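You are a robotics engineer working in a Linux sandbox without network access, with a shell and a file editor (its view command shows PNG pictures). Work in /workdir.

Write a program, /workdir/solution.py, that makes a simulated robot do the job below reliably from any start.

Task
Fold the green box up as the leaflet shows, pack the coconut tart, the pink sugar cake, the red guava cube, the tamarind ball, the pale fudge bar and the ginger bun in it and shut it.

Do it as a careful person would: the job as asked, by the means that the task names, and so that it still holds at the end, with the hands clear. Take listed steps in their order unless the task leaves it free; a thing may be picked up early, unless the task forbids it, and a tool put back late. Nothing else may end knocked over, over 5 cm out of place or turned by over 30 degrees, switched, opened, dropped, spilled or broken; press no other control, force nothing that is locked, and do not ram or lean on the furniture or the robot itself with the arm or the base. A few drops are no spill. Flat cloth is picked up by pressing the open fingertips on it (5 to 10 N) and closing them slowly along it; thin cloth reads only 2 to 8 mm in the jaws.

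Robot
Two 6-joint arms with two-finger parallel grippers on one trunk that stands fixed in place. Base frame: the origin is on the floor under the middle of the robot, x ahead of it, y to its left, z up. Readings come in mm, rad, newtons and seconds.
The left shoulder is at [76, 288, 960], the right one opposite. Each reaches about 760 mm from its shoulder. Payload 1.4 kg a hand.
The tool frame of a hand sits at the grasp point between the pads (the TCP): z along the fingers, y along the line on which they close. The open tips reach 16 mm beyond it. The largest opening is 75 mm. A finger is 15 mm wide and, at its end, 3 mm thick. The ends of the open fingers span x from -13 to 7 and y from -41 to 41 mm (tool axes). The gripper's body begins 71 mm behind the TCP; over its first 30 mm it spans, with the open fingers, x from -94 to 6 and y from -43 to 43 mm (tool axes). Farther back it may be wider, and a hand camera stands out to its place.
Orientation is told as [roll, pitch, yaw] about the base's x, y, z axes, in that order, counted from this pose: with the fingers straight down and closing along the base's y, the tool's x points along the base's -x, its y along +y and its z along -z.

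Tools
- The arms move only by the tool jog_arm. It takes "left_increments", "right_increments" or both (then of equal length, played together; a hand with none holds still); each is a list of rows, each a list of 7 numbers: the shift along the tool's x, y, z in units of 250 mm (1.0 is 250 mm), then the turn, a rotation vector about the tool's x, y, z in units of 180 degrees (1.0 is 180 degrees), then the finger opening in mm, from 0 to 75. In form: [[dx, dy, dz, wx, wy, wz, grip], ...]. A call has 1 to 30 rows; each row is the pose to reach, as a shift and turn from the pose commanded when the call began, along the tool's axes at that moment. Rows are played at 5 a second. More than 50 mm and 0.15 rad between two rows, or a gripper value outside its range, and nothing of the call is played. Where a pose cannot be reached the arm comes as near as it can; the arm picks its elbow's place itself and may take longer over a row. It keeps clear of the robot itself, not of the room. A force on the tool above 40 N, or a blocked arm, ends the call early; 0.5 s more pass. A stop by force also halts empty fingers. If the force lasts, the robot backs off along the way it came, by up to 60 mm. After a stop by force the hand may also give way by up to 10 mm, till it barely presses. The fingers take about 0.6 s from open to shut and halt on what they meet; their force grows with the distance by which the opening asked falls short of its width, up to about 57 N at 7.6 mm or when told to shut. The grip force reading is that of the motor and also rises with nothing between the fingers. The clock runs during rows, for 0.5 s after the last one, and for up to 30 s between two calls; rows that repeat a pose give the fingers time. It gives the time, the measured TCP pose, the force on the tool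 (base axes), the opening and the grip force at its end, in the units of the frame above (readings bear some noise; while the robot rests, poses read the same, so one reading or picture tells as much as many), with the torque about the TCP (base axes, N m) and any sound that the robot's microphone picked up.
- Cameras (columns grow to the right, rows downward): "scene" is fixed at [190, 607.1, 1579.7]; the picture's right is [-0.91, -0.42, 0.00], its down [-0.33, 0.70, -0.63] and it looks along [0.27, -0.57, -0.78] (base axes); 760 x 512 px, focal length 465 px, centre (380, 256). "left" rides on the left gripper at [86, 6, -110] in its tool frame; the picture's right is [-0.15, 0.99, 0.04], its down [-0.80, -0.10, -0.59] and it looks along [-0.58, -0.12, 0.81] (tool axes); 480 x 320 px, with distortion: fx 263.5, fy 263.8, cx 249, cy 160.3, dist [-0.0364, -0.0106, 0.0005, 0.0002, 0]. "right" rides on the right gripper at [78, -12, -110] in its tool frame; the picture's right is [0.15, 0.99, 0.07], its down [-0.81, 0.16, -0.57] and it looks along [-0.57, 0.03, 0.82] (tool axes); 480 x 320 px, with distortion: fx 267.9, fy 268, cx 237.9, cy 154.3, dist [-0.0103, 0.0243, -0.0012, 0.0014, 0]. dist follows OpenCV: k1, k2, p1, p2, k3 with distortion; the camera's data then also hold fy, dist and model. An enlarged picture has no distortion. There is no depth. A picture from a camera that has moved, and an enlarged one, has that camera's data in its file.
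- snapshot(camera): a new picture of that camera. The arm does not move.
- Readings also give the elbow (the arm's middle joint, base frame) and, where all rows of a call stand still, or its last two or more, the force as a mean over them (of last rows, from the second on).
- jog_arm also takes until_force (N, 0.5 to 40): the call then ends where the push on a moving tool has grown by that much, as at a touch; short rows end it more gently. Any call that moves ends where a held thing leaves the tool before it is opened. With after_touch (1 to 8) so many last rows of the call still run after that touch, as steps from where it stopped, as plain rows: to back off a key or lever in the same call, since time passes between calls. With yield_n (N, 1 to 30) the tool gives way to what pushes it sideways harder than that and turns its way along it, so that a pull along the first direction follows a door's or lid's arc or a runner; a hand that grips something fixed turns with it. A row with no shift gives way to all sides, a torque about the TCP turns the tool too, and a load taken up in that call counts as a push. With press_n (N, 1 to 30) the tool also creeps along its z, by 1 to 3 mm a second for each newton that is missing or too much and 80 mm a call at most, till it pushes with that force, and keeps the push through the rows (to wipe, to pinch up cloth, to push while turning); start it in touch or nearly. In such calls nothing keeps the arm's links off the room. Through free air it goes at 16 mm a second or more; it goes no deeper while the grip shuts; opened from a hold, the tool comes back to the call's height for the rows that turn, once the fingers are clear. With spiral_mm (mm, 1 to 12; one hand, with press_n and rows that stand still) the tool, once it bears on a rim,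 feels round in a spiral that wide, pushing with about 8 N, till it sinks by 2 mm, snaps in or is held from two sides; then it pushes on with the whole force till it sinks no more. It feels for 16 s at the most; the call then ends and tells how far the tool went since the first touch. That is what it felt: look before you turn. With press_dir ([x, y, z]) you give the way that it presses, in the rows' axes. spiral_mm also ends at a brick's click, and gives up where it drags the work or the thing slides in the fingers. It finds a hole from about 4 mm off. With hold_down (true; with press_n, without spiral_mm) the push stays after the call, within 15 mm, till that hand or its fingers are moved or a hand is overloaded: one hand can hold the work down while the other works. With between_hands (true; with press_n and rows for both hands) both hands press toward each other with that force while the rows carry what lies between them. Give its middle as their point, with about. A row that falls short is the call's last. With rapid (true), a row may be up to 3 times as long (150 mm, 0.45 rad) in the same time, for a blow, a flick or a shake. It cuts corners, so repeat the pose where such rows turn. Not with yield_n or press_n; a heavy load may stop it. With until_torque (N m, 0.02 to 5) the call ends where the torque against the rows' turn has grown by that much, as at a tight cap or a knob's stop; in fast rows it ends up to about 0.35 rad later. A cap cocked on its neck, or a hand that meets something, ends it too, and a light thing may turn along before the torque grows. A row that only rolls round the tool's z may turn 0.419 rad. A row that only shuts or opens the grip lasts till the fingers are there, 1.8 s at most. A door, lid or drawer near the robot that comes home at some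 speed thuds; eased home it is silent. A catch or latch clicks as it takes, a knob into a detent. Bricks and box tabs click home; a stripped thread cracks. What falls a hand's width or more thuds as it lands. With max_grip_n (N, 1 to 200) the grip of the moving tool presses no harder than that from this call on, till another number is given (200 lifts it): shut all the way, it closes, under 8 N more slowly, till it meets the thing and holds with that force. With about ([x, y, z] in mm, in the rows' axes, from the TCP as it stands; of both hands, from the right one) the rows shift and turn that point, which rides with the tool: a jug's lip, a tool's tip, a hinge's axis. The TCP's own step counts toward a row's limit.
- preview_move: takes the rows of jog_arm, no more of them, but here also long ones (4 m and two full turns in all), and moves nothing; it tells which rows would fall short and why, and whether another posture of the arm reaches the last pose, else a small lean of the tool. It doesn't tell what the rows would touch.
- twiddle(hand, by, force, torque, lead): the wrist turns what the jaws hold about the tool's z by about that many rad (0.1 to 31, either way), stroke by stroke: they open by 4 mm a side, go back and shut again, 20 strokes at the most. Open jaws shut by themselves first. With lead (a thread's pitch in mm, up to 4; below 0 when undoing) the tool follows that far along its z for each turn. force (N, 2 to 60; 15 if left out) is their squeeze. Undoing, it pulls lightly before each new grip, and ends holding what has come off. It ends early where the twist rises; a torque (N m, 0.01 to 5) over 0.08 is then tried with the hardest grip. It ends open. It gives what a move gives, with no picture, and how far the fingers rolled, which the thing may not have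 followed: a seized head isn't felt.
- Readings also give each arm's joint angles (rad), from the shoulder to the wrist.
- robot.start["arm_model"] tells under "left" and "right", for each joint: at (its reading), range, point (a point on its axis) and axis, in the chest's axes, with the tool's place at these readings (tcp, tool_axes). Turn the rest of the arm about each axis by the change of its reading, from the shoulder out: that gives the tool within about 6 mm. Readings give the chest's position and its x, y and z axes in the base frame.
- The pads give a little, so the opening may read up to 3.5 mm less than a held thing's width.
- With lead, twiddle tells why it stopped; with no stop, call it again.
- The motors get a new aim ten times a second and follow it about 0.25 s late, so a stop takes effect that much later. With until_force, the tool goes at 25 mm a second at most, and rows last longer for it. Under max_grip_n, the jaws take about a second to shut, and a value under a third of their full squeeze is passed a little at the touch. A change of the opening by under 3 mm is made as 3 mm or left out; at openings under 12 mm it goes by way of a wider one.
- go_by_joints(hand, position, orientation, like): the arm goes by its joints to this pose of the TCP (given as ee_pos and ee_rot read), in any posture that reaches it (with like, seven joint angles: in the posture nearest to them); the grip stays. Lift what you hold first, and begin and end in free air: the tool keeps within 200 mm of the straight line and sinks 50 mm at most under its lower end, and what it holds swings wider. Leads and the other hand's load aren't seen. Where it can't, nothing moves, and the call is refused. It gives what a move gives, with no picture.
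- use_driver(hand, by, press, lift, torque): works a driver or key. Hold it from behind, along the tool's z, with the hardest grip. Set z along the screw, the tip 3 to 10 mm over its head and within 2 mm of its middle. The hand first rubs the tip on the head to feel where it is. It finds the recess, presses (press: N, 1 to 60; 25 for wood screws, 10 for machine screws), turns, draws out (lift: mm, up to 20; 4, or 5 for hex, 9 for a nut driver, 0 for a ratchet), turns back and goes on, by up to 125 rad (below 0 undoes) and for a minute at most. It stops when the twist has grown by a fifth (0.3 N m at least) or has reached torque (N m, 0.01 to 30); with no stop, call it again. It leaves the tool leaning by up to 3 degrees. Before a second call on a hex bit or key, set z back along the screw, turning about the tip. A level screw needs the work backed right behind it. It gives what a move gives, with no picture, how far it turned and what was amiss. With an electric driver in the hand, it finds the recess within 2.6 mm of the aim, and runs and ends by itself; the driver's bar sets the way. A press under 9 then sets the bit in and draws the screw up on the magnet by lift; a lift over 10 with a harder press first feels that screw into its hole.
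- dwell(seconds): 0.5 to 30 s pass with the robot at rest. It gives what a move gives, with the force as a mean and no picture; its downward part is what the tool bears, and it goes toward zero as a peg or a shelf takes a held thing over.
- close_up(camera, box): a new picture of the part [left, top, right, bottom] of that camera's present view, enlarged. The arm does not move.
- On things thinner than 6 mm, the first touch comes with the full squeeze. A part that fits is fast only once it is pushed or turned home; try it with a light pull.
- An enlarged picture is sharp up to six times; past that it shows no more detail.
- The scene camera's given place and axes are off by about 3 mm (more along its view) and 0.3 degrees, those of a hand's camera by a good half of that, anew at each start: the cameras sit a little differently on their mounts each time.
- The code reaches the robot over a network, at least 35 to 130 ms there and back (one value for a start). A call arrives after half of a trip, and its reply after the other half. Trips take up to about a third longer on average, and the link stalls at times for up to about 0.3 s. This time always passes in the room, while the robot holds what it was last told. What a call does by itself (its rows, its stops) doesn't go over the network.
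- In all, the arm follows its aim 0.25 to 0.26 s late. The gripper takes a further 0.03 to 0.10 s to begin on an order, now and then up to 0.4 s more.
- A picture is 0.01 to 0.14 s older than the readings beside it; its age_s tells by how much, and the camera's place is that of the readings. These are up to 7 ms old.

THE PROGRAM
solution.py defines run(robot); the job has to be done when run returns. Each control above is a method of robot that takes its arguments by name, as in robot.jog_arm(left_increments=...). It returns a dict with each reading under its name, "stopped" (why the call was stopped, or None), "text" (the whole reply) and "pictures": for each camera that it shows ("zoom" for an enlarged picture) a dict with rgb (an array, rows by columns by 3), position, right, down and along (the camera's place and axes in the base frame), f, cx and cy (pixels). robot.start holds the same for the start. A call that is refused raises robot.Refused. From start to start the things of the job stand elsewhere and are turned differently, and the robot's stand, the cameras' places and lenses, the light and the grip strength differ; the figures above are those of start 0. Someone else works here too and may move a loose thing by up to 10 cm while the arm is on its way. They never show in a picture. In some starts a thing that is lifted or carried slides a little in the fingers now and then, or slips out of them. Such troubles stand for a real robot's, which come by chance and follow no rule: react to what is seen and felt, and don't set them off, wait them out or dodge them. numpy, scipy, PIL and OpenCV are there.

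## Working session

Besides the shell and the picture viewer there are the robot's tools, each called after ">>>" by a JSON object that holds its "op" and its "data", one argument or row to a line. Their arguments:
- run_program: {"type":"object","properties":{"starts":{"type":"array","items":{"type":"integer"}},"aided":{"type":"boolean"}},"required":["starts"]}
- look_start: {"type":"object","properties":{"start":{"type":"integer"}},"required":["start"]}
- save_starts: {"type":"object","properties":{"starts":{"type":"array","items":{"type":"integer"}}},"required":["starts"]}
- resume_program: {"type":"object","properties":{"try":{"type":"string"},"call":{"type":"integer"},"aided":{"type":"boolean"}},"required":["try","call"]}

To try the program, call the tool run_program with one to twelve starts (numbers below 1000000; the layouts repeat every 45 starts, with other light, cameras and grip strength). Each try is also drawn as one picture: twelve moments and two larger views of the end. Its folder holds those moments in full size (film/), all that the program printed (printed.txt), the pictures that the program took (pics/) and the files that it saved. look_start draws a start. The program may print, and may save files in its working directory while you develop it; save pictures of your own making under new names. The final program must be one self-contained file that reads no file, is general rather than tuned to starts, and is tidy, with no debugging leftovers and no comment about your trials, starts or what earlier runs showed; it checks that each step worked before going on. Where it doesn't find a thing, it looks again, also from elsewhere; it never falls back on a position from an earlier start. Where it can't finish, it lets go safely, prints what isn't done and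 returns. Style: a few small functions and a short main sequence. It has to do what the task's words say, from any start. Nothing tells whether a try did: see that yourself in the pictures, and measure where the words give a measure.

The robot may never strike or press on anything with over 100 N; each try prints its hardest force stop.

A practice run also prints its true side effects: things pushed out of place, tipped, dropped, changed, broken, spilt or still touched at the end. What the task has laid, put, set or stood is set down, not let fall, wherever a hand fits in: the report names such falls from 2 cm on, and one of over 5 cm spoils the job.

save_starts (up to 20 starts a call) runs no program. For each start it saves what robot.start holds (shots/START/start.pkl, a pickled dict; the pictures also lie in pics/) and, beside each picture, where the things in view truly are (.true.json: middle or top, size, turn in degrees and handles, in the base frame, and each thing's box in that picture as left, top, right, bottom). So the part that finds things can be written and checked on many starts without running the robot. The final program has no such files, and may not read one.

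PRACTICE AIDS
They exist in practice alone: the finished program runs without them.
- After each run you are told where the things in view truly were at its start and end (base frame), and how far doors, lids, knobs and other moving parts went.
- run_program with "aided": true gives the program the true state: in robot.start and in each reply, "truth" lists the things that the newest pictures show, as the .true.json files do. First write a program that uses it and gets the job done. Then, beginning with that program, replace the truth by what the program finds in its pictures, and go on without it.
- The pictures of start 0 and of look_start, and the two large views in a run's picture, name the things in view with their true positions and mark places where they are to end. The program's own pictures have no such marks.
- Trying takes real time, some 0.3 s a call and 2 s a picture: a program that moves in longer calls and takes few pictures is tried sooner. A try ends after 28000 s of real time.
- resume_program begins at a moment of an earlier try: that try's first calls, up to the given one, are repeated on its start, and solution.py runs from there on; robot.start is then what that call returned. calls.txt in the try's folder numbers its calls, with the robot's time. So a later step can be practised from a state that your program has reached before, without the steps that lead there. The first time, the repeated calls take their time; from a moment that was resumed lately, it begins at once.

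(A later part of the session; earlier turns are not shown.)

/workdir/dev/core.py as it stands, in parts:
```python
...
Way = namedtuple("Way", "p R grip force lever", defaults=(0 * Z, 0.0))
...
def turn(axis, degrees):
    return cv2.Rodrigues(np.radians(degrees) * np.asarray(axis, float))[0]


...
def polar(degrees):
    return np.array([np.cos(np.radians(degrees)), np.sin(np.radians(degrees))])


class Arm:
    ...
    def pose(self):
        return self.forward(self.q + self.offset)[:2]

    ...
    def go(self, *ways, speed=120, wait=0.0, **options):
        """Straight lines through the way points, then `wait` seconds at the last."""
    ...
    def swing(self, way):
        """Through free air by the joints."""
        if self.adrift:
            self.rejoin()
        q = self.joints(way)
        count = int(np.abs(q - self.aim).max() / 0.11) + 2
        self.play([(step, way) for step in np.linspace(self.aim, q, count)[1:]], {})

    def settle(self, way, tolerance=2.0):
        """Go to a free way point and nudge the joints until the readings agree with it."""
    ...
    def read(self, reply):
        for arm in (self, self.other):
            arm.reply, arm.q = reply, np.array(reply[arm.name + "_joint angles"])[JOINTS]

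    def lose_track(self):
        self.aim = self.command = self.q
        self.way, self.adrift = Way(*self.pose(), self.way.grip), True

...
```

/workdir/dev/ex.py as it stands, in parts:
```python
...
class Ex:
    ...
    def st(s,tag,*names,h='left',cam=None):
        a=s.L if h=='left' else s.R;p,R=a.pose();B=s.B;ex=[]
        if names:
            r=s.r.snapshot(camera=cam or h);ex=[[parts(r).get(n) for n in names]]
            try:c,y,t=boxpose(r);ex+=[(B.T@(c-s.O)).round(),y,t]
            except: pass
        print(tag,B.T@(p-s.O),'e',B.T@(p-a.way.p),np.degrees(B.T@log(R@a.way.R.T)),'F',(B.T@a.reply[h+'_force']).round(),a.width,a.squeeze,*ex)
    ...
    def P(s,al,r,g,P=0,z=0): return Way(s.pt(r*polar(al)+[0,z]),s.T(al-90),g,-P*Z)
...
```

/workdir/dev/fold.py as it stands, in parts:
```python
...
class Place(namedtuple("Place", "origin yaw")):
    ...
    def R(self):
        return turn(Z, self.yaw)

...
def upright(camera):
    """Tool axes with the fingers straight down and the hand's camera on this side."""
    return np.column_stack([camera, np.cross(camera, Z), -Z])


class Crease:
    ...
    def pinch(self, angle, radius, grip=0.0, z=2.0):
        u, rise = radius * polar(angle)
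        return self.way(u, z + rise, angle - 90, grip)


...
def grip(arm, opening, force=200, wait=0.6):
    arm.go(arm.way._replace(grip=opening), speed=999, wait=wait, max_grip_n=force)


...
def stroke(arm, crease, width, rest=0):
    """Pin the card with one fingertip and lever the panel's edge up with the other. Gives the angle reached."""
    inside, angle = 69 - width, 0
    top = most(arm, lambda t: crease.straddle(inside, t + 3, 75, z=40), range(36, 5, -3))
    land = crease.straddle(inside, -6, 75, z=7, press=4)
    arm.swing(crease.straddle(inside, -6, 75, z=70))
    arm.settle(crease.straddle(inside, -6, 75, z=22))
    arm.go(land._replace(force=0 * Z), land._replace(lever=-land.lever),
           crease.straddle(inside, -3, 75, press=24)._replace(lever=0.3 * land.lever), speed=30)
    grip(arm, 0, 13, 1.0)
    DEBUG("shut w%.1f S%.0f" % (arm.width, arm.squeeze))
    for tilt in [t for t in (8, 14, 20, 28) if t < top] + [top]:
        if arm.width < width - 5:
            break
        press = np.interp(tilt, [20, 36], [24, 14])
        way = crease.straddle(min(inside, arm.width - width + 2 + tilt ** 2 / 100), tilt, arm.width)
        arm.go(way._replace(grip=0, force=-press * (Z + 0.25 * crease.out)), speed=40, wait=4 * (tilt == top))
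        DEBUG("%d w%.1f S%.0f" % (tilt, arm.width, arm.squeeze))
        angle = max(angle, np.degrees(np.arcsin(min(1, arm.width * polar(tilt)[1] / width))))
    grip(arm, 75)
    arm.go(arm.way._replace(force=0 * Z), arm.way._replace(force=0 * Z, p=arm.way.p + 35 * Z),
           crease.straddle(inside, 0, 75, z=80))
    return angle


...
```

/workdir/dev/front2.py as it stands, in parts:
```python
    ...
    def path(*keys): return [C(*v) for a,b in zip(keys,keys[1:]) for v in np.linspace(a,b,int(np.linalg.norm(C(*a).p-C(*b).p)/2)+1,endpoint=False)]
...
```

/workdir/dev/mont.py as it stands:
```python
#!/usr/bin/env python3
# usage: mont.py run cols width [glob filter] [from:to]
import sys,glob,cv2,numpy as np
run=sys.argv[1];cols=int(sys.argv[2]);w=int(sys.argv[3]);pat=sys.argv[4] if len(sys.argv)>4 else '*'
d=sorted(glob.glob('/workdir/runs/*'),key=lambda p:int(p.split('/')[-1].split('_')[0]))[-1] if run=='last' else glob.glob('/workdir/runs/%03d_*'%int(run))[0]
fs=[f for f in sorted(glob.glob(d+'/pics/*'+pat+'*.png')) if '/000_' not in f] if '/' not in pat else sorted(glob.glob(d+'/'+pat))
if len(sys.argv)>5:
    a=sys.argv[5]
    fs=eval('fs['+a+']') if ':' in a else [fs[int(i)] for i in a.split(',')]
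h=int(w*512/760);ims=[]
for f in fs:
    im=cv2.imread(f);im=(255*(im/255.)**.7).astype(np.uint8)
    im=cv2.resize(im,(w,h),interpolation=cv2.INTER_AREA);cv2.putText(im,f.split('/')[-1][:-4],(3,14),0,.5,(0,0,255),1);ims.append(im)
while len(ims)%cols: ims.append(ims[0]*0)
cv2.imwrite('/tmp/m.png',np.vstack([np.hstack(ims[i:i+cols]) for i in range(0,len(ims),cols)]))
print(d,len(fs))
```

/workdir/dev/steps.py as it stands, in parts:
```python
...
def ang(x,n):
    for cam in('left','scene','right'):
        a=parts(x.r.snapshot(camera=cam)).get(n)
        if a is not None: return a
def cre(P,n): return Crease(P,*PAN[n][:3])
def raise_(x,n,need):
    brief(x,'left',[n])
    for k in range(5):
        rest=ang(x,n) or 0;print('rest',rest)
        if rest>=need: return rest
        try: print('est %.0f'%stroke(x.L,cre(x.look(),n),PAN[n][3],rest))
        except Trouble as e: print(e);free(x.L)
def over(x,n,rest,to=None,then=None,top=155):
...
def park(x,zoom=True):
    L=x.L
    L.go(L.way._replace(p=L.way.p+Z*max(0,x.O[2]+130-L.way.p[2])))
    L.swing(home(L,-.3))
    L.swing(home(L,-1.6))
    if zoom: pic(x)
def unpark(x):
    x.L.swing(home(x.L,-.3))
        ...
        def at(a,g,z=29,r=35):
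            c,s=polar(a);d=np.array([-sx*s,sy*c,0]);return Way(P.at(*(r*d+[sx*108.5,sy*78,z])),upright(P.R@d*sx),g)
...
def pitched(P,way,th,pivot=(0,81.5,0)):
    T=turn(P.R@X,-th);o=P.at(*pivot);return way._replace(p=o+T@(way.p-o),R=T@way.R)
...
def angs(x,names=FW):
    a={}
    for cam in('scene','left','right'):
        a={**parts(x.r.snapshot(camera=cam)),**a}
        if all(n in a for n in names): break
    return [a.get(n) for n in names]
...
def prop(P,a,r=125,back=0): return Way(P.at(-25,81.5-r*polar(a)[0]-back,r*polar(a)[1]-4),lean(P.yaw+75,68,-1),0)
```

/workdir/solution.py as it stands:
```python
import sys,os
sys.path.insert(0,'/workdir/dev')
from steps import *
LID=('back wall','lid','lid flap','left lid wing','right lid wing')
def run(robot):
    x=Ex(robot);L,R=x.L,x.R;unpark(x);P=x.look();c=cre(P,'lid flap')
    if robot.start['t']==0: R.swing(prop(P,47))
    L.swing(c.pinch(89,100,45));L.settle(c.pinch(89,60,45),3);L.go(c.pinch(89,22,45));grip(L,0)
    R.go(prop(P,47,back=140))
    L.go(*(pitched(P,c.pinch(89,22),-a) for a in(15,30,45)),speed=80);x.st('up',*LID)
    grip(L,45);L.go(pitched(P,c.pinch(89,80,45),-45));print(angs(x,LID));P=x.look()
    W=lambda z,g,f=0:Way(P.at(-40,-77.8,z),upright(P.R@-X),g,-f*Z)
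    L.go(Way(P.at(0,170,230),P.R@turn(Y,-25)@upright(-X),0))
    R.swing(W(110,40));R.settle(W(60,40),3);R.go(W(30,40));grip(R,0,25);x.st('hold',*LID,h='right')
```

```bash
cd /workdir && cat dev/cal1.py dev/cal2.py; ls runs/066_start0 runs/066_start0/film; ls runs/063_start0; ls runs/064_start0
```

```text
from u import *
import lib0,pickle
from lib0 import rz,rod,ori,Kin,joints,logR
from scipy.optimize import least_squares
from scipy.ndimage import map_coordinates,gaussian_filter1d
np.set_printoptions(linewidth=200,suppress=True,precision=1)
HALF=[(0,-171.8),(40.7,-171.8),(42.5,-174.7),(73.5,-174.7),(75.3,-171.8),(100,-171.8),(103,-125),(106.5,-124.6),(106.5,-78),(109.3,-78),(109.3,-133.3),(137.2,-133.3),(147.2,-113.5),(147.2,-78),(149,-78),(149,79.5),(147.2,79.5),(147.2,109.5),(137.2,129.2),(109.3,129.2),(109.3,79.5),(106.2,82),(106.2,126),(102.5,126),(102.5,131.8),(109,134),(115,138),(124,148.5),(136.6,169.7),(136.6,257.7),(102.5,271.3),(102.5,277.6),(97,277.6),(85.2,312.3),(0,312.3)]
OUT=np.array(HALF+[(-x,y) for x,y in HALF[-2:0:-1]])
def samples(step=5):
    P=[];T=[]
    for a,b in zip(OUT,np.roll(OUT,-1,0)):
        L=np.linalg.norm(b-a);t=(b-a)/L
        if L<9: continue
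        for s in np.linspace(3,L-3,max(2,int(L/step))):
            p=a+t*s;n=np.array([t[1],-t[0]])
            if cv2.pointPolygonTest(OUT.astype(np.float32),tuple(p+n*8),True)>-6: continue
            P.append([*p,0]);T.append([*n,0])
    return np.array(P),np.array(T)
SP,SN=samples()
def green(rgb):
    f=rgb.astype(np.float32)+3
    lr=np.log(f[...,1]/f[...,0]);k=np.exp(np.median(lr[(lr<.25)&(f[...,1]>70)]))
    return cv2.GaussianBlur(f[...,1]-k*f[...,0],(0,0),.8)
def moved(c,x):
    d=dict(c);R=rod(x[3:]/200);d['position']=np.array(c['position'])+x[:3]
    for k in('right','down','along'):d[k]=R@np.array(c[k])
    return d
FING=np.array([(7,0,17),(-5,0,17),(7,3,17),(-5,3,17),(9,0,-55),(9,26,-50),(-90,26,-47),(-90,0,-47)])
def handmask(c,p,R,g=75):
    m=np.zeros(c['rgb'].shape[:2],np.uint8)
    for s in(1,-1):
        uv=proj(c,p+((FING+[0,g/2,0])*[1,s,1])@R.T);cv2.fillConvexPoly(m,cv2.convexHull(uv.astype(np.int32)),1)
    m[260:]=1
    return cv2.dilate(m,np.ones((15,15)))
def fit(c,P,N,mask):
    G=green(c['rgb']);x=np.zeros(6);mask=mask.copy();mask[:2]=mask[-2:]=1;mask[:,:2]=mask[:,-2:]=1
    T=np.cross(N,[0,0,1])
    for w in(25,16,10,6,4,4):
        d=moved(c,x);uv=proj(d,P);t=proj(d,P+T)-uv;n=np.c_[t[:,1],-t[:,0]];n/=np.linalg.norm(n,axis=1)[:,None]
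        n*=np.sign(((proj(d,P+N)-uv)*n).sum(1))[:,None]
        v=P-d['position'];front=(v@d['along'])/np.linalg.norm(v,axis=1)>.6
        s=np.arange(-w,w+.1,.25);q=uv[:,None]+s[None,:,None]*n[:,None]-.5
        prof=map_coordinates(G,[q[...,1],q[...,0]],order=1);bad=map_coordinates(mask,[q[...,1],q[...,0]],order=0,cval=1)
        g=-gaussian_filter1d(prof,3,axis=1,order=1)*4*(bad==0);k=g.argmax(1);st=g.max(1)
        ok=front&(st>4)&(k>1)&(k<len(s)-2)&(bad[:,len(s)//2-8:len(s)//2+8].max(1)==0)
        if ok.sum()<20: return None
        tgt=uv+s[k][:,None]*n
        f=lambda x:np.r_[((proj(moved(c,x),P[ok])-tgt[ok])*n[ok]).sum(1),x*.02]
        r=least_squares(f,x,loss='cauchy',f_scale=w/8);x=r.x
    return x,ok.sum(),np.median(np.abs(r.fun)),r.jac.T@r.jac,tgt[ok],P[ok],n[ok]
if __name__=='__main__':
  res={}
  for run in('006_start0','006_start2'):
    st,log=pickle.load(open(f'/workdir/runs/{run}/log.pkl','rb'));ims=[]
    for i,(h,cmd,r) in enumerate(log):
        if not r['pictures']: continue
        rd=log[i-1][2];c=r['pictures'][h]
        try: O,yaw,_=lib0.boxpose(r)
        except: continue
        B=rz(yaw);O=np.array(O)+[0,0,1.5]
        p=np.array(rd[h+'_ee_pos']);R=ori(rd[h+'_ee_rot'])
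        m=handmask(c,p,R)
        o=fit(c,O+SP@B.T,SN@B.T,m)
        if o is None: continue
        x=o[0];dR=rod(x[3:]/200);tip=p+16*R[:,2];dt=c['position']+x[:3]+dR@(tip-c['position'])-tip
        sd=np.sqrt(np.diag(np.linalg.inv(o[3])))*.5
        if sd.max()<2.5 and run[-1]=='0':print(h[0],o[1],round(o[2],2),sd.max().round(1),'tip',dt,'rot',np.degrees(x[3:]/200),'tool',R.T@dt,np.degrees(R.T@x[3:]/200))
        res.setdefault((run,h),[]).append(dict(c={k:v for k,v in c.items() if k!='rgb'},rd=rd,cmd=cmd,o=o,O=O,yaw=yaw))
        im=c['rgb'].copy();im[m>0]//=2
        for u in o[4]:cv2.circle(im,tuple(u.astype(int)),1,(255,0,0),-1)
        ims.append(im)
    if run[-1]=='0': save('/tmp/m.png',np.vstack([np.hstack(ims[k*12:k*12+4]) for k in range(3)]))
  pickle.dump(res,open('cal1.pkl','wb'))
from cal1 import *
res=pickle.load(open('cal1.pkl','rb'))
for (run,h),L in res.items():
    st=pickle.load(open(f'/workdir/shots/{run[-1]}/start.pkl','rb'));K=Kin(st,h)
    rows=[]
    for d in L:
        o=d['o'];sd=np.sqrt(np.diag(np.linalg.inv(o[3])))*.5
        rr=((proj(moved(d['c'],o[0]),o[5])-o[4])*o[6]).sum(1)
        if sd.max()>5 or np.median(np.abs(rr))>.3: continue
        rd=d['rd'];p=np.array(rd[h+'_ee_pos']);R=ori(rd[h+'_ee_rot']);q=joints(rd,h)
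        qc=K.ik(*d['cmd'],q)[0]
        _,_,J,P,A=K.fk(q,True);c=d['c']['position']
        Jc=np.vstack([np.cross(A,c-P).T,A.T*200])
        M=np.zeros((6,6));M[:3,:3]=R;M[3:,3:]=R
        com=[(P[1]+P[2])/2,(P[2]+P[3])/2,P[3],p+R@[-44,0,-160],p+R@[-40,0,-90]];ms=[1.4,1,.3,.4,.7];first=[1,2,2,3,5]
        tau=np.array([sum(np.cross(cm-P[j],[0,0,-9.81*m/1000])@A[j] for cm,m,f in zip(com,ms,first) if j<=f) for j in range(6)])
        Wm=np.zeros((6,4));Wm[:3,:3]=np.eye(3);Wm[:,3]=np.r_[np.cross([0,0,1],c-d['O'])/200,0,0,1]
        tip=p+16*R[:,2]
        rows.append(dict(off=Jc/1000,mount=M,sag=Jc*tau/1000,play=Jc*np.tanh(tau/.03)/1000,dirn=Jc*np.tanh((qc-q)/.006)/1000,world=Wm,y=o[0],H=np.linalg.inv(np.linalg.inv(o[3])*.5+np.eye(6)*.1),arm=tip-c))
    print(run,h,len(rows))
    pri=dict(off=40,mount=1.5,sag=10,play=10,dirn=10,world=.7)
    for keys in(['off','mount','world'],['off','mount','world','sag'],['off','mount','world','play'],['off','mount','world','dirn'],['off','mount','world','sag','play','dirn']):
        As=[np.hstack([r[k] for k in keys]) for r in rows];pr=np.concatenate([[pri[k]]*rows[0][k].shape[1] for k in keys])
        w=np.ones(len(rows))
        for it in range(8):
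            x=np.linalg.solve(sum(ww*a.T@r['H']@a for a,r,ww in zip(As,rows,w))+np.diag(pr**-2.),sum(ww*a.T@r['H']@r['y'] for a,r,ww in zip(As,rows,w)))
            e=[r['y']-a@x for a,r in zip(As,rows)];chi=np.array([ee@r['H']@ee for ee,r in zip(e,rows)]);w=1/(1+chi/20)
        te=np.array([ee[:3]+np.cross(ee[3:]/200,r['arm']) for ee,r in zip(e,rows)])
        print('  ',keys[3:],'chi',np.median(chi).round(1),'tip',np.median(np.abs(te),0),x[:12],x[16:])
runs/066_start0:
calls.txt
film
film.png
pics
printed.txt
solution.py

runs/066_start0/film:
00_722s.png
01_765s.png
02_768s.png
03_769s.png
04_814s.png
05_840s.png
06_902s.png
07_902s.png
08_966s.png
09_1000s.png
10_1039s.png
11_1039s.png
calls.txt
film
film.png
pics
printed.txt
solution.py
calls.txt
film
film.png
pics
printed.txt
solution.py
```

View /workdir/runs/066_start0/film.png

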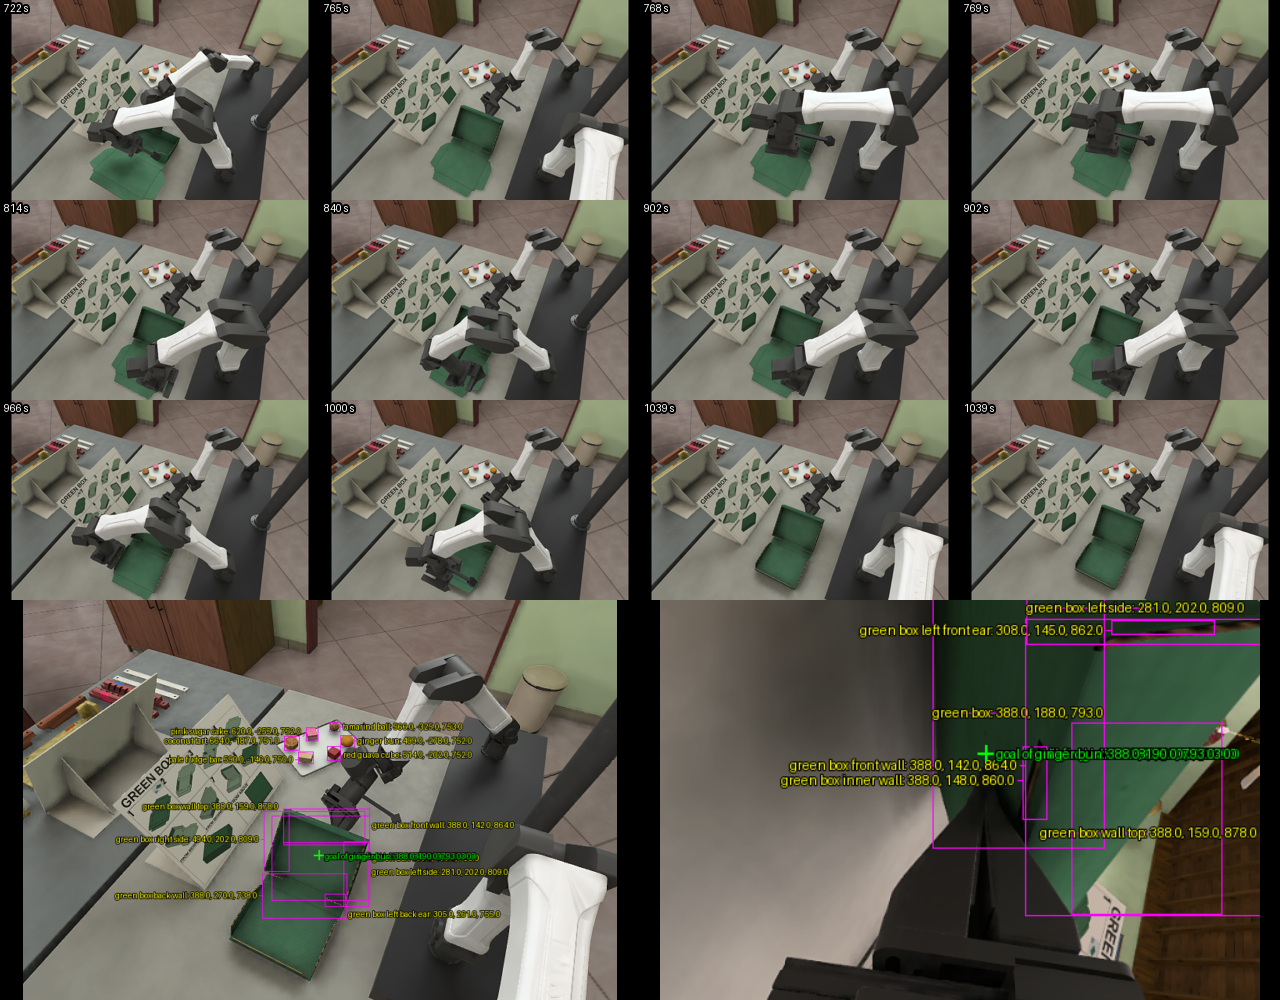

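```bash
cd /workdir && cat runs/063_start0/solution.py; cat runs/063_start0/printed.txt; cat runs/066_start0/solution.py; cat runs/042_start0/solution.py; cat runs/046_start0/solution.py
```

```text
import sys,os
sys.path.insert(0,'/workdir/dev')
from steps import *
def run(robot):
    x=Ex(robot);L,R=x.L,x.R;P=x.look()
    def st(t): x.st(t,*FW[:3],h='right');[print(l) for l in R.reply['text'].split('\n') if not l.startswith(('left','right','chest','stops','t:'))]
    d=(R.way.R[:,2]-Z)/1.93
    for g,f in((20,10),(20,20),(20,27),(12,27),(8,20)):
        R.go(R.way._replace(force=f*d),wait=2,max_grip_n=g);st((g,f))
    robot.close_up(camera='scene',box=[330,290,480,390])
    robot.snapshot(camera='left')
(20, 10) [ -5.4 -68.8  17.8] e [-0.1 -0.9 -4.2] [-0.4 -0.3 -0.1] F [-5. -9. 13.] 8.8 23.2 [89.9, 72.0, 108.2] [ 0.  0. 44.] -2.0 31
(20, 20) [ -5.  -68.9  12.9] e [ 0.3 -1.  -9.1] [-0.3 -0.3  0.1] F [-2. -9. 26.] 9.0 21.7 [89.5, 81.6, 99.0] [ 0.  0. 45.] -2.0 32
heard: click, click
(20, 27) [ -5.9 -65.4  -8.2] e [ -0.7   2.5 -30.2] [ 0.1 -0.5 -0.2] F [ 3. -2. 27.] 9.0 19.5 [89.5, 82.3, 98.2] [ 0.  0. 46.] -2.0 33
(12, 27) [ -5.9 -65.4  -8.2] e [ -0.7   2.5 -30.2] [ 0.1 -0.5 -0.2] F [ 2. -4. 27.] 9.0 12.4 [89.5, 82.3, 98.2] [ 0.  0. 46.] -2.0 33
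(8, 20) [ -4.4 -59.8   2.5] e [  0.9   8.1 -19.5] [ 1.2 -1.1 -0.2] F [-3. -6. 13.] 9.0 12.5 [89.5, 82.3, 98.2] [ 0.  0. 46.] -2.0 33
import sys,os
sys.path.insert(0,'/workdir/dev')
from steps import *
def run(robot):
    x=Ex(robot);L,R=x.L,x.R;unpark(x);Q=x.look()
    if robot.start['t']==0: R.swing(prop(Q,47))
    for n,to in(('left lid wing',Q._replace(origin=Q.at(-55,0))),('right lid wing',None),('lid flap',None)):
        rest=raise_(x,n,22);over(x,n,rest,to,Q,top=152)
    park(x)
import sys,os
sys.path.insert(0,'/workdir/dev')
from steps import *
def run(robot):
    x=Ex(robot);z=x.O[2];L=x.L
    free(L)
    r=raise_(x,'right side',33)
    over(x,'right side',r)
    L.swing(Way(np.array([300,560,950.]),upright(-X),75))
    robot.close_up(camera='scene',box=[230,230,560,510])
import sys,os
sys.path.insert(0,'/workdir/dev')
from steps import *
def run(robot):
    x=Ex(robot);z=x.O[2];L=x.L
    carry(x,'right side',85,Place(np.array([385,280,z]),0));ears(x)
    N=('front wall','wall top','inner wall')
    fold.DEBUG=lambda t:x.st(t,*N)
    L.go(L.way._replace(p=L.way.p+30*Z))
    stroke(L,cre(x.look(),'inner wall'),40.5,0);x.st('off',*N)
    park(x)
```

```bash
cd /workdir && cat > solution.py <<'E'
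import sys,os
sys.path.insert(0,'/workdir/dev')
from steps import *
LID=('back wall','lid','lid flap','left lid wing','right lid wing','left side','right side')
def run(robot):
    x=Ex(robot);L,R=x.L,x.R;unpark(x);P=x.look();c=cre(P,'lid flap')
    if robot.start['t']==0: R.swing(prop(P,47))
    L.swing(c.pinch(89,100,45));L.settle(c.pinch(89,60,45),3);L.go(c.pinch(89,22,45));grip(L,0)
    R.go(prop(P,47,back=140))
    L.go(*(pitched(P,c.pinch(89,22),-a) for a in(15,30,45)),speed=80);x.st('up',*LID)
    grip(L,45);L.go(pitched(P,c.pinch(89,80,45),-45));print(angs(x,LID));P=x.look()
    def K(b,l,off=4,r=125,t=40,f=0):
        y,z=[81.5,1.5]+43.5*polar(b)+r*polar(b+l)+off*polar(b+l-90)
        return Way(P.at(0,y,z),P.R@turn(X,-t)@turn(Y,-15)@upright(-X),0,f*P.R@[0,*polar(b+l+90)])
    L.go(K(70,0,r=210,t=0),K(45,0,30,r=210),K(45,0,30))
    W=lambda z,g,f=0:Way(P.at(-20,-77.8,z),P.R@turn(Y,-30)@upright(-X),g,-f*Z)
    R.swing(W(90,40));R.settle(W(60,40),3);R.go(W(28,40));grip(R,0,25);x.st('hold',*LID,h='right')
    for b,l in((45,0),(60,3),(75,4),(88,6),(88,22),(88,37)):
        L.go(K(b,l,f=1.5),speed=80);x.st((b,l),*LID)
    grip(R,40);R.go(W(60,40),W(60,40)._replace(p=P.at(-20,-200,80)))
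    for b,l in((88,50),(86,62),(84,74),(84,84),(86,90)):
        L.go(K(b,l,f=2),speed=60);x.st((b,l),*LID)
    for f in(2,6,12):
        L.go(K(90,90,f=f),speed=30,wait=1);x.st(f,*LID);print([l for l in L.reply['text'].split('\n') if 'heard' in l])
    robot.snapshot(camera='right')
    L.go(K(90,90,20),K(90,90,120),speed=50);print(angs(x,LID));park(x)
E
python3 dev/dry.py 388 167 0
```

```text
[None, None, None, None, None, None, None]
[]
[]
[]
[None, None, None, None, None, None, None]
{'w': (230, 'run:20', [-17.0, -191.0, 60.0], [-0.9, 0.0, -0.5], 58), 'z': (74, 'run:17', [3.0, -223.0, 62.0], [-0.9, 0.3, -0.0], 112), 'b': (83, 'run:20', [-17.0, -191.0, 60.0], [-0.9, 0.0, -0.5], 58)}
```

```bash
cd /workdir && sed -i 's/(88,22),(88,37))/(88,18),(88,28))/; s/((88,50),(86,62)/((88,40),(88,50),(86,62)/' solution.py
```

```text
(no output)
```

>>> {"op": "resume_program", "data": {
  "try": "066_start0",
  "call": 798,
  "aided": true
}}

```text
start 0: the program crashed; ended at 1055 s after 16 calls; force stops 2, the hardest at 48 N; side effects: none; picture: runs/067_start0/film.png
truly, at the start (base frame, mm): green box middle [428.0, 93.0, 738.0], turned 19.0 degrees; coconut tart middle [664.0, -187.0, 751.0], turned -24.0 degrees; green box inside top [427.0, 95.0, 739.0], turned 19.0 degrees; pink sugar cake middle [620.0, -255.0, 752.0], turned -53.0 degrees; red guava cube middle [514.0, -202.0, 752.0], turned 165.0 degrees; tamarind ball middle [566.0, -325.0, 753.0], turned 88.0 degrees; pale fudge bar middle [590.0, -146.0, 750.0], turned -166.0 degrees; ginger bun middle [499.0, -278.0, 752.0], turned 173.0 degrees; green box left side middle [307.0, 51.0, 738.0], turned to 0.0 degrees (shut 90.0, open 0.0); green box left back ear middle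 [273.0, 149.0, 738.0], turned to 0.0 degrees (shut 90.0, open 0.0); green box left front ear middle [341.0, -48.0, 738.0], turned to 0.0 degrees (shut 90.0, open 0.0); green box back wall middle [394.0, 191.0, 738.0], turned to -0.0 degrees (shut 90.0, open 0.0); green box front wall middle [462.0, -4.0, 738.0], turned to -0.0 degrees (shut 90.0, open 0.0); green box wall top middle [470.0, -28.0, 738.0], turned to -0.0 degrees (shut 90.0, open 0.0); green box left lid wing middle [249.0, 248.0, 738.0], turned to 0.0 degrees (shut 90.0, open 0.0); green box inner wall middle [478.0, -51.0, 738.0], turned to 0.0 degrees (shut 90.0, open 0.0)
truly, at the end (base frame, mm): green box middle [400.0, 203.0, 784.0], turned 0.0 degrees; coconut tart middle [664.0, -187.0, 751.0], turned -24.0 degrees; green box inside top [400.0, 205.0, 785.0], turned 0.0 degrees; pink sugar cake middle [620.0, -255.0, 752.0], turned -53.0 degrees; red guava cube middle [514.0, -202.0, 752.0], turned 165.0 degrees; tamarind ball middle [566.0, -325.0, 753.0], turned 88.0 degrees; pale fudge bar middle [590.0, -146.0, 750.0], turned -166.0 degrees; ginger bun middle [499.0, -278.0, 752.0], turned 173.0 degrees; green box front wall middle [400.0, 148.0, 849.0], turned to 89.4 degrees (shut 90.0, open 0.0); green box inner wall middle [400.0, 154.0, 846.0], turned to 97.9 degrees (shut 90.0, open 0.0); green box wall top middle [400.0, 163.0, 865.0], turned to 81.0 degrees (shut 90.0, open 0.0); green box left lid wing middle [297.0, 392.0, 754.0], turned to 84.0 degrees (shut 90.0, open 0.0); green box left side middle [293.0, 215.0, 802.0], turned to 89.4 degrees (shut 90.0, open 0.0); green box left back ear middle [318.0, 280.0, 757.0], turned to 87.3 degrees (shut 90.0, open 0.0); green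 box lid middle [401.0, 389.0, 738.0], turned to -0.1 degrees (shut 90.0, open 0.0); green box right side middle [507.0, 214.0, 802.0], turned to 89.9 degrees (shut 90.0, open 0.0)
truly, parts that move: green box left side turns from 90 (shut) to 0 (open) degrees: 0 at the start, 0 to 89.5 on the way, 89.4 at the end; green box left back ear turns from 90 (shut) to 0 (open) degrees: 0 at the start, 0 to 87.6 on the way, 87.3 at the end; green box left front ear turns from 90 (shut) to 0 (open) degrees: 0 at the start, 0 to 89.5 on the way, 89.5 at the end; green box back wall turns from 90 (shut) to 0 (open) degrees: -0 at the start, -0 to 44.5 on the way, 38.5 at the end; green box front wall turns from 90 (shut) to 0 (open) degrees: -0 at the start, -0 to 89.4 on the way, 89.4 at the end; green box wall top turns from 90 (shut) to 0 (open) degrees: -0 at the start, -0 to 81 on the way, 81 at the end; green box left lid wing turns from 90 (shut) to 0 (open) degrees: 0 at the start, 0 to 141.5 on the way, 84 at the end; green box inner wall turns from 90 (shut) to 0 (open) degrees: 0 at the start, 0 to 97.9 on the way, 97.9 at the end
STATE OFF 323.2
up [-128.9  219.1  175.1] e [-103.9   15.7   19.3] [ -3.  -39.    2.1] F [-4.  4. -3.] 0.0 43.7 [None, -0.1, None, 84.0, None, 89.4, None] [ 0. 14. 48.] 0.0 35
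Traceback (most recent call last):
  File "solution.py", line 11, in run
    grip(L,45);L.go(pitched(P,c.pinch(89,80,45),-45));print(angs(x,LID));P=x.look()
               ~~~~^^^^^^^^^^^^^^^^^^^^^^^^^^^^^^^^^^
  File "/workdir/dev/core.py", line 110, in go
    self.play(path + path[-1:] * int(5 * wait), options)
    ~~~~~~~~~^^^^^^^^^^^^^^^^^^^^^^^^^^^^^^^^^^^^^^^^^^^
  File "/workdir/dev/ex.py", line 11, in play
    try: _play(s,*a)
         ~~~~~^^^^^^
  File "/workdir/dev/core.py", line 163, in play
    raise Trouble(reply["stopped"] or [l for l in reply["text"].split("\n") if "out of reach" in l][0])
core.Trouble: left hand out of reach, approached as far as the arm can: row 1 (row 1: the arm would meet the robot's body; short by 16.0 mm and 0.017 rad)
```

```bash
cd /workdir && tail -12 runs/066_start0/calls.txt | cut -c1-150; wc -l runs/066_start0/calls.txt; head -3 runs/067_start0/calls.txt | cut -c1-200; ls -t states | head -30
```

```text
787 1029.1 s jog_arm
788 1030.3 s jog_arm
789 1030.3 s snapshot
790 1031.9 s jog_arm
791 1033.0 s jog_arm
792 1033.1 s snapshot
793 1034.2 s jog_arm
794 1035.8 s jog_arm
795 1038.7 s jog_arm
796 1038.8 s snapshot
797 1038.8 s snapshot
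798 1038.9 s close_up
798 runs/066_start0/calls.txt
1 0.1 s snapshot
2 0.1 s snapshot
3 2.9 s jog_arm
1054.5_260.9_395.0_925.9_383.5_22.4_826.0.pkl
1053.8_262.0_397.3_924.4_383.5_22.4_826.0.pkl
1052.4_264.4_397.0_924.3_383.5_22.4_826.0.pkl
1049.3_343.6_482.0_825.2_385.5_22.3_825.1.pkl
1047.7_343.6_482.1_825.2_368.7_142.0_817.7.pkl
1046.3_340.4_478.1_823.2_368.7_142.0_817.7.pkl
1045.4_319.7_487.5_857.4_368.7_142.0_817.7.pkl
1044.5_319.7_487.5_857.4_368.7_142.0_817.7.pkl
1043.5_319.7_487.5_857.4_368.7_142.0_817.7.pkl
1042.6_319.8_487.5_857.4_368.7_142.0_817.7.pkl
1041.6_319.8_486.8_857.2_368.7_142.0_817.7.pkl
1040.0_286.6_476.9_884.0_368.7_142.0_817.7.pkl
1038.2_145.8_402.0_966.6_368.7_142.0_817.7.pkl
1038.7_51.6_560.7_993.8_366.4_141.2_812.9.pkl
1035.8_312.3_381.8_1000.8_366.4_141.2_812.9.pkl
1034.2_366.3_447.2_884.2_366.4_141.2_812.9.pkl
1033.0_369.6_447.4_838.6_366.4_141.2_812.9.pkl
1031.9_364.6_445.6_780.9_366.4_141.2_812.9.pkl
1030.3_364.5_445.4_781.0_366.4_141.2_812.9.pkl
1029.1_364.9_445.7_781.9_366.4_141.2_812.9.pkl
1028.4_365.5_443.0_779.4_366.4_141.2_812.9.pkl
1025.4_373.1_401.7_763.3_366.7_141.3_813.3.pkl
1011.1_365.4_434.2_781.3_367.9_142.6_817.4.pkl
1009.5_362.4_450.2_775.1_367.9_142.6_817.5.pkl
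1008.2_364.6_462.1_762.6_367.9_142.6_817.5.pkl
1006.6_360.2_463.5_773.3_367.9_142.6_817.5.pkl
1005.6_365.5_467.2_775.7_367.9_142.6_817.5.pkl
1004.7_365.9_467.4_775.7_367.9_142.6_817.5.pkl
1003.7_363.0_466.1_773.8_367.9_142.6_817.5.pkl
1002.8_364.1_467.1_776.1_367.9_142.6_817.5.pkl
```

```bash
cd /workdir && python3 - <<'E'
s=open('solution.py').read()
s=s.replace("L,R=x.L,x.R;unpark(x)","L,R=x.L,x.R\n    if robot.start['t']: L.read(robot.start);L.lose_track();print(L.q,L.pose()[0],angs(x,LID))\n    unpark(x)")
open('solution.py','w').write(s)
E
ls -t states | head -13 | sed 's|^|states/|' | xargs rm; python3 dev/mont.py last 4 400 'film/*.png'
```

```text
/workdir/runs/067_start0 12
```

View /tmp/m.png

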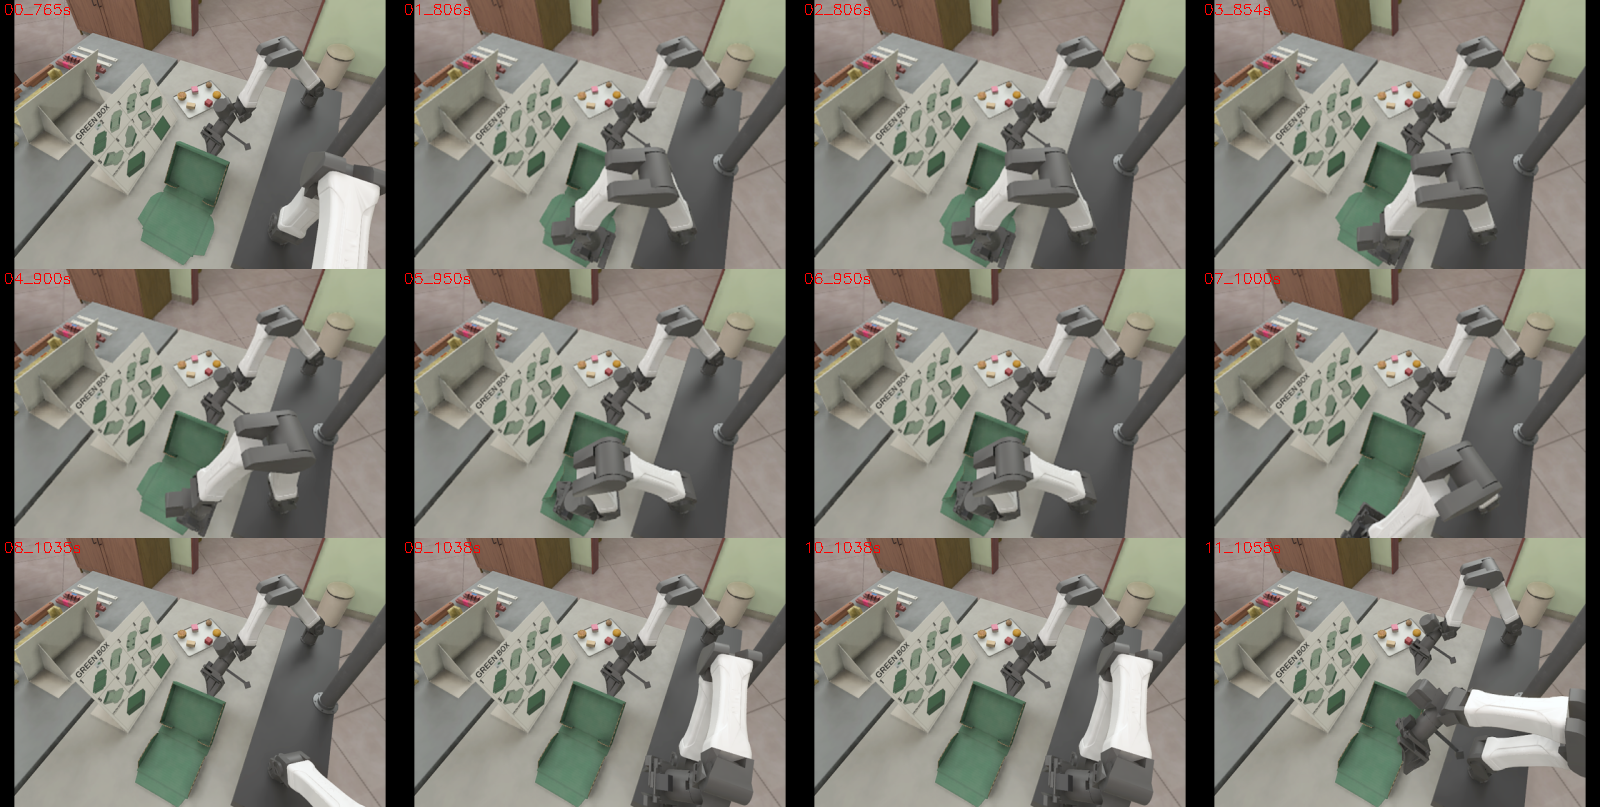

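```bash
cd /workdir && cat runs/064_start0/solution.py | tail -14; cat runs/064_start0/printed.txt; cat runs/065_start0/printed.txt; python3 dev/mont.py 64 4 400 'film/*.png' 4:12
```

```text
    if robot.start['t']>0:
        w=R.way._replace(force=0*Z);R.go(w);R.go(w._replace(grip=12),speed=999);R.go(w._replace(grip=45),speed=12,max_grip_n=200);x.st('open',*FW[:3],h='right')
        w=R.way;R.go(w._replace(p=w.p-70*w.R[:,2]),w._replace(p=w.p+[-40,-300,120]))
    print(angs(x));P=x.look();print(P)
    def hold(P,a,z=18,g=0,up=0):
        w=pitched(P,Way(P.at(0,-77.8,z),P.R@turn(Y,-22)@upright(-X),g),a);return w._replace(p=w.p+up*Z)
    L.swing(hold(P,0,110,45));L.settle(hold(P,0,58,45),3);L.go(hold(P,0,18,45));grip(L,0);x.st('grip',*FW[:3])
    Q=Place(np.array([385,165,P.origin[2]]),0)
    L.go(hold(P,0,up=3),hold(Q,0,up=3),speed=80)
    a=most(L,lambda a:hold(Q,a+3),range(90,50,-2))
    L.go(*(hold(Q,b) for b in np.linspace(0,a,9)),wait=10);x.st(a,'back wall','lid')
    L.go(*(hold(Q,b) for b in np.linspace(a,.58*a,4)));x.st('back','back wall','lid')
    grip(L,45);L.go(hold(Q,.58*a,70,45));x.st('off','back wall','lid')
    park(x)
open [ -5.2 -68.8  19.4] e [ 0.1 -0.9 -2.6] [-0.2  0.3 -0. ] F [ 7.  8. -2.] 44.7 0.1 [89.4, 81.1, 97.8] [-1. -5.  2.] -2.0 0
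[None, 81.1, 97.8, None, None, 89.5, 90.0]
Place(origin=array([383. , 272. , 736.3]), yaw=-2.0)
grip [ -2.2 -78.6  16.2] e [-2.2 -0.8 -1.8] [-0.1  0.2 -0. ] F [ 1. -2.  1.] 8.8 57.2 [89.5, 81.2, 99.3] [0. 0. 2.] -2.0 0
84 [  5.5 -23.1 162. ] e [2.6 1.  1.7] [ 0.3 -0.  -0. ] F [-2. -3.  3.] 8.8 57.4 [78.7, None] [ 11. -29.  86.] 0.0 82
back [   2.  -120.2  136.6] e [-4.1 -3.3  5. ] [-1.5 -0.4 -1.5] F [ 5.  1. -1.] 8.8 57.0 [47.0, None] [  4. -81.  68.] -1.0 50
off [  8.8 -76.7 165.8] e [ 4.1  1.2 -0.1] [ 0.5 -0.9  0.7] F [ 1. -2. -4.] 44.7 0.1 [35.5, 0.2] [   7. -106.    2.] 0.0 0
open [ -6.5 -56.4  19.1] e [-1.2 -0.9 -2.9] [-0.4  0.3  0.1] F [ 7.  7. -3.] 44.7 0.1 [89.4, 81.1, 97.8] [-1.  8.  2.] -2.0 0
[None, 81.1, 97.8, None, None, 89.5, 90.0]
Place(origin=array([382. , 272. , 736.3]), yaw=-2.0)
grip [ -1.  -78.1  17.3] e [-1.  -0.3 -0.7] [-0.  -0.  -0.1] F [ 1. -1.  0.] 8.8 57.5 [89.5, 81.3, 99.3] [2. 0. 4.] -2.0 0
84 [  5.9 -23.3 161.9] e [2.1 0.8 1.6] [ 0.4  0.1 -0.1] F [-3. -5.  3.] 8.8 57.3 [78.5, None] [ 12. -29.  86.] 0.0 82
back [   5.1 -119.8  137.5] e [-2.  -2.9  5.9] [-1.4 -0.4 -1.4] F [ 6.  1. -1.] 8.8 56.9 [46.4, None] [  9. -80.  69.] -1.0 49
off [ 11.2 -75.8 167.2] e [5.5 2.1 1.3] [ 0.5 -1.   0.8] F [ 0. -1. -4.] 44.7 0.1 [44.6, None] [ 10. -79.  59.] 0.0 45
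/workdir/runs/064_start0 8
```

View /tmp/m.png

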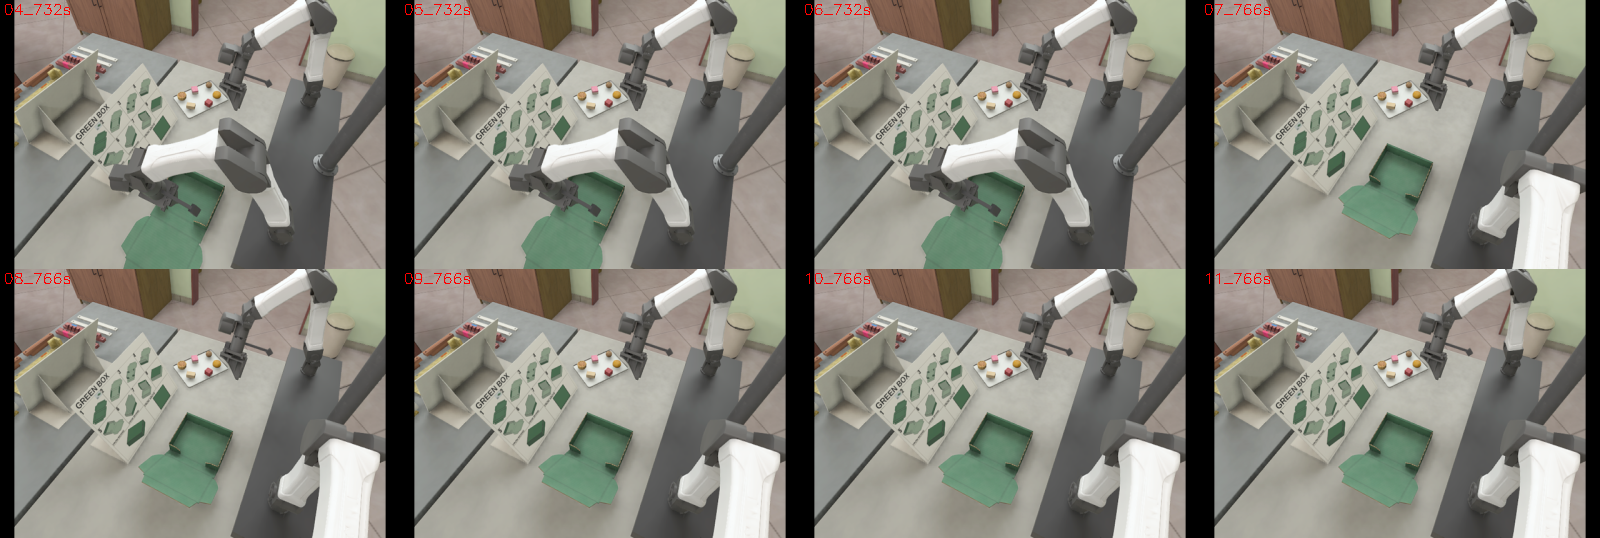

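```bash
cd /workdir && python3 - <<'E'
s=open('solution.py').read()
s=s.replace("unpark(x);P=x.look();c=cre(P,'lid flap')","""unpark(x);Q=x.look()
    if robot.start['t']:
      for n in('right lid wing','lid flap'):
        L.swing(cre(Q,n).pinch(90,90,75))
        if (ang(x,n) or 0)<75: rest=raise_(x,n,22);over(x,n,rest,None,Q,top=152)
    P=x.look();c=cre(P,'lid flap')""")
open('solution.py','w').write(s)
s=open('dev/fold.py').read()
s=s.replace("range(36, 5, -3)","range(24, 5, -3)")
open('dev/fold.py','w').write(s)
E
python3 dev/dry.py 400 185 0 | tail -1
```

```text
{'w': (248, 'run:27', [-5.0, -173.0, 60.0], [-0.9, 0.0, -0.5], 58), 'z': (74, 'run:24', [15.0, -205.0, 64.0], [-0.9, 0.3, -0.0], 112), 'b': (101, 'run:27', [-5.0, -173.0, 60.0], [-0.9, 0.0, -0.5], 58)}
```

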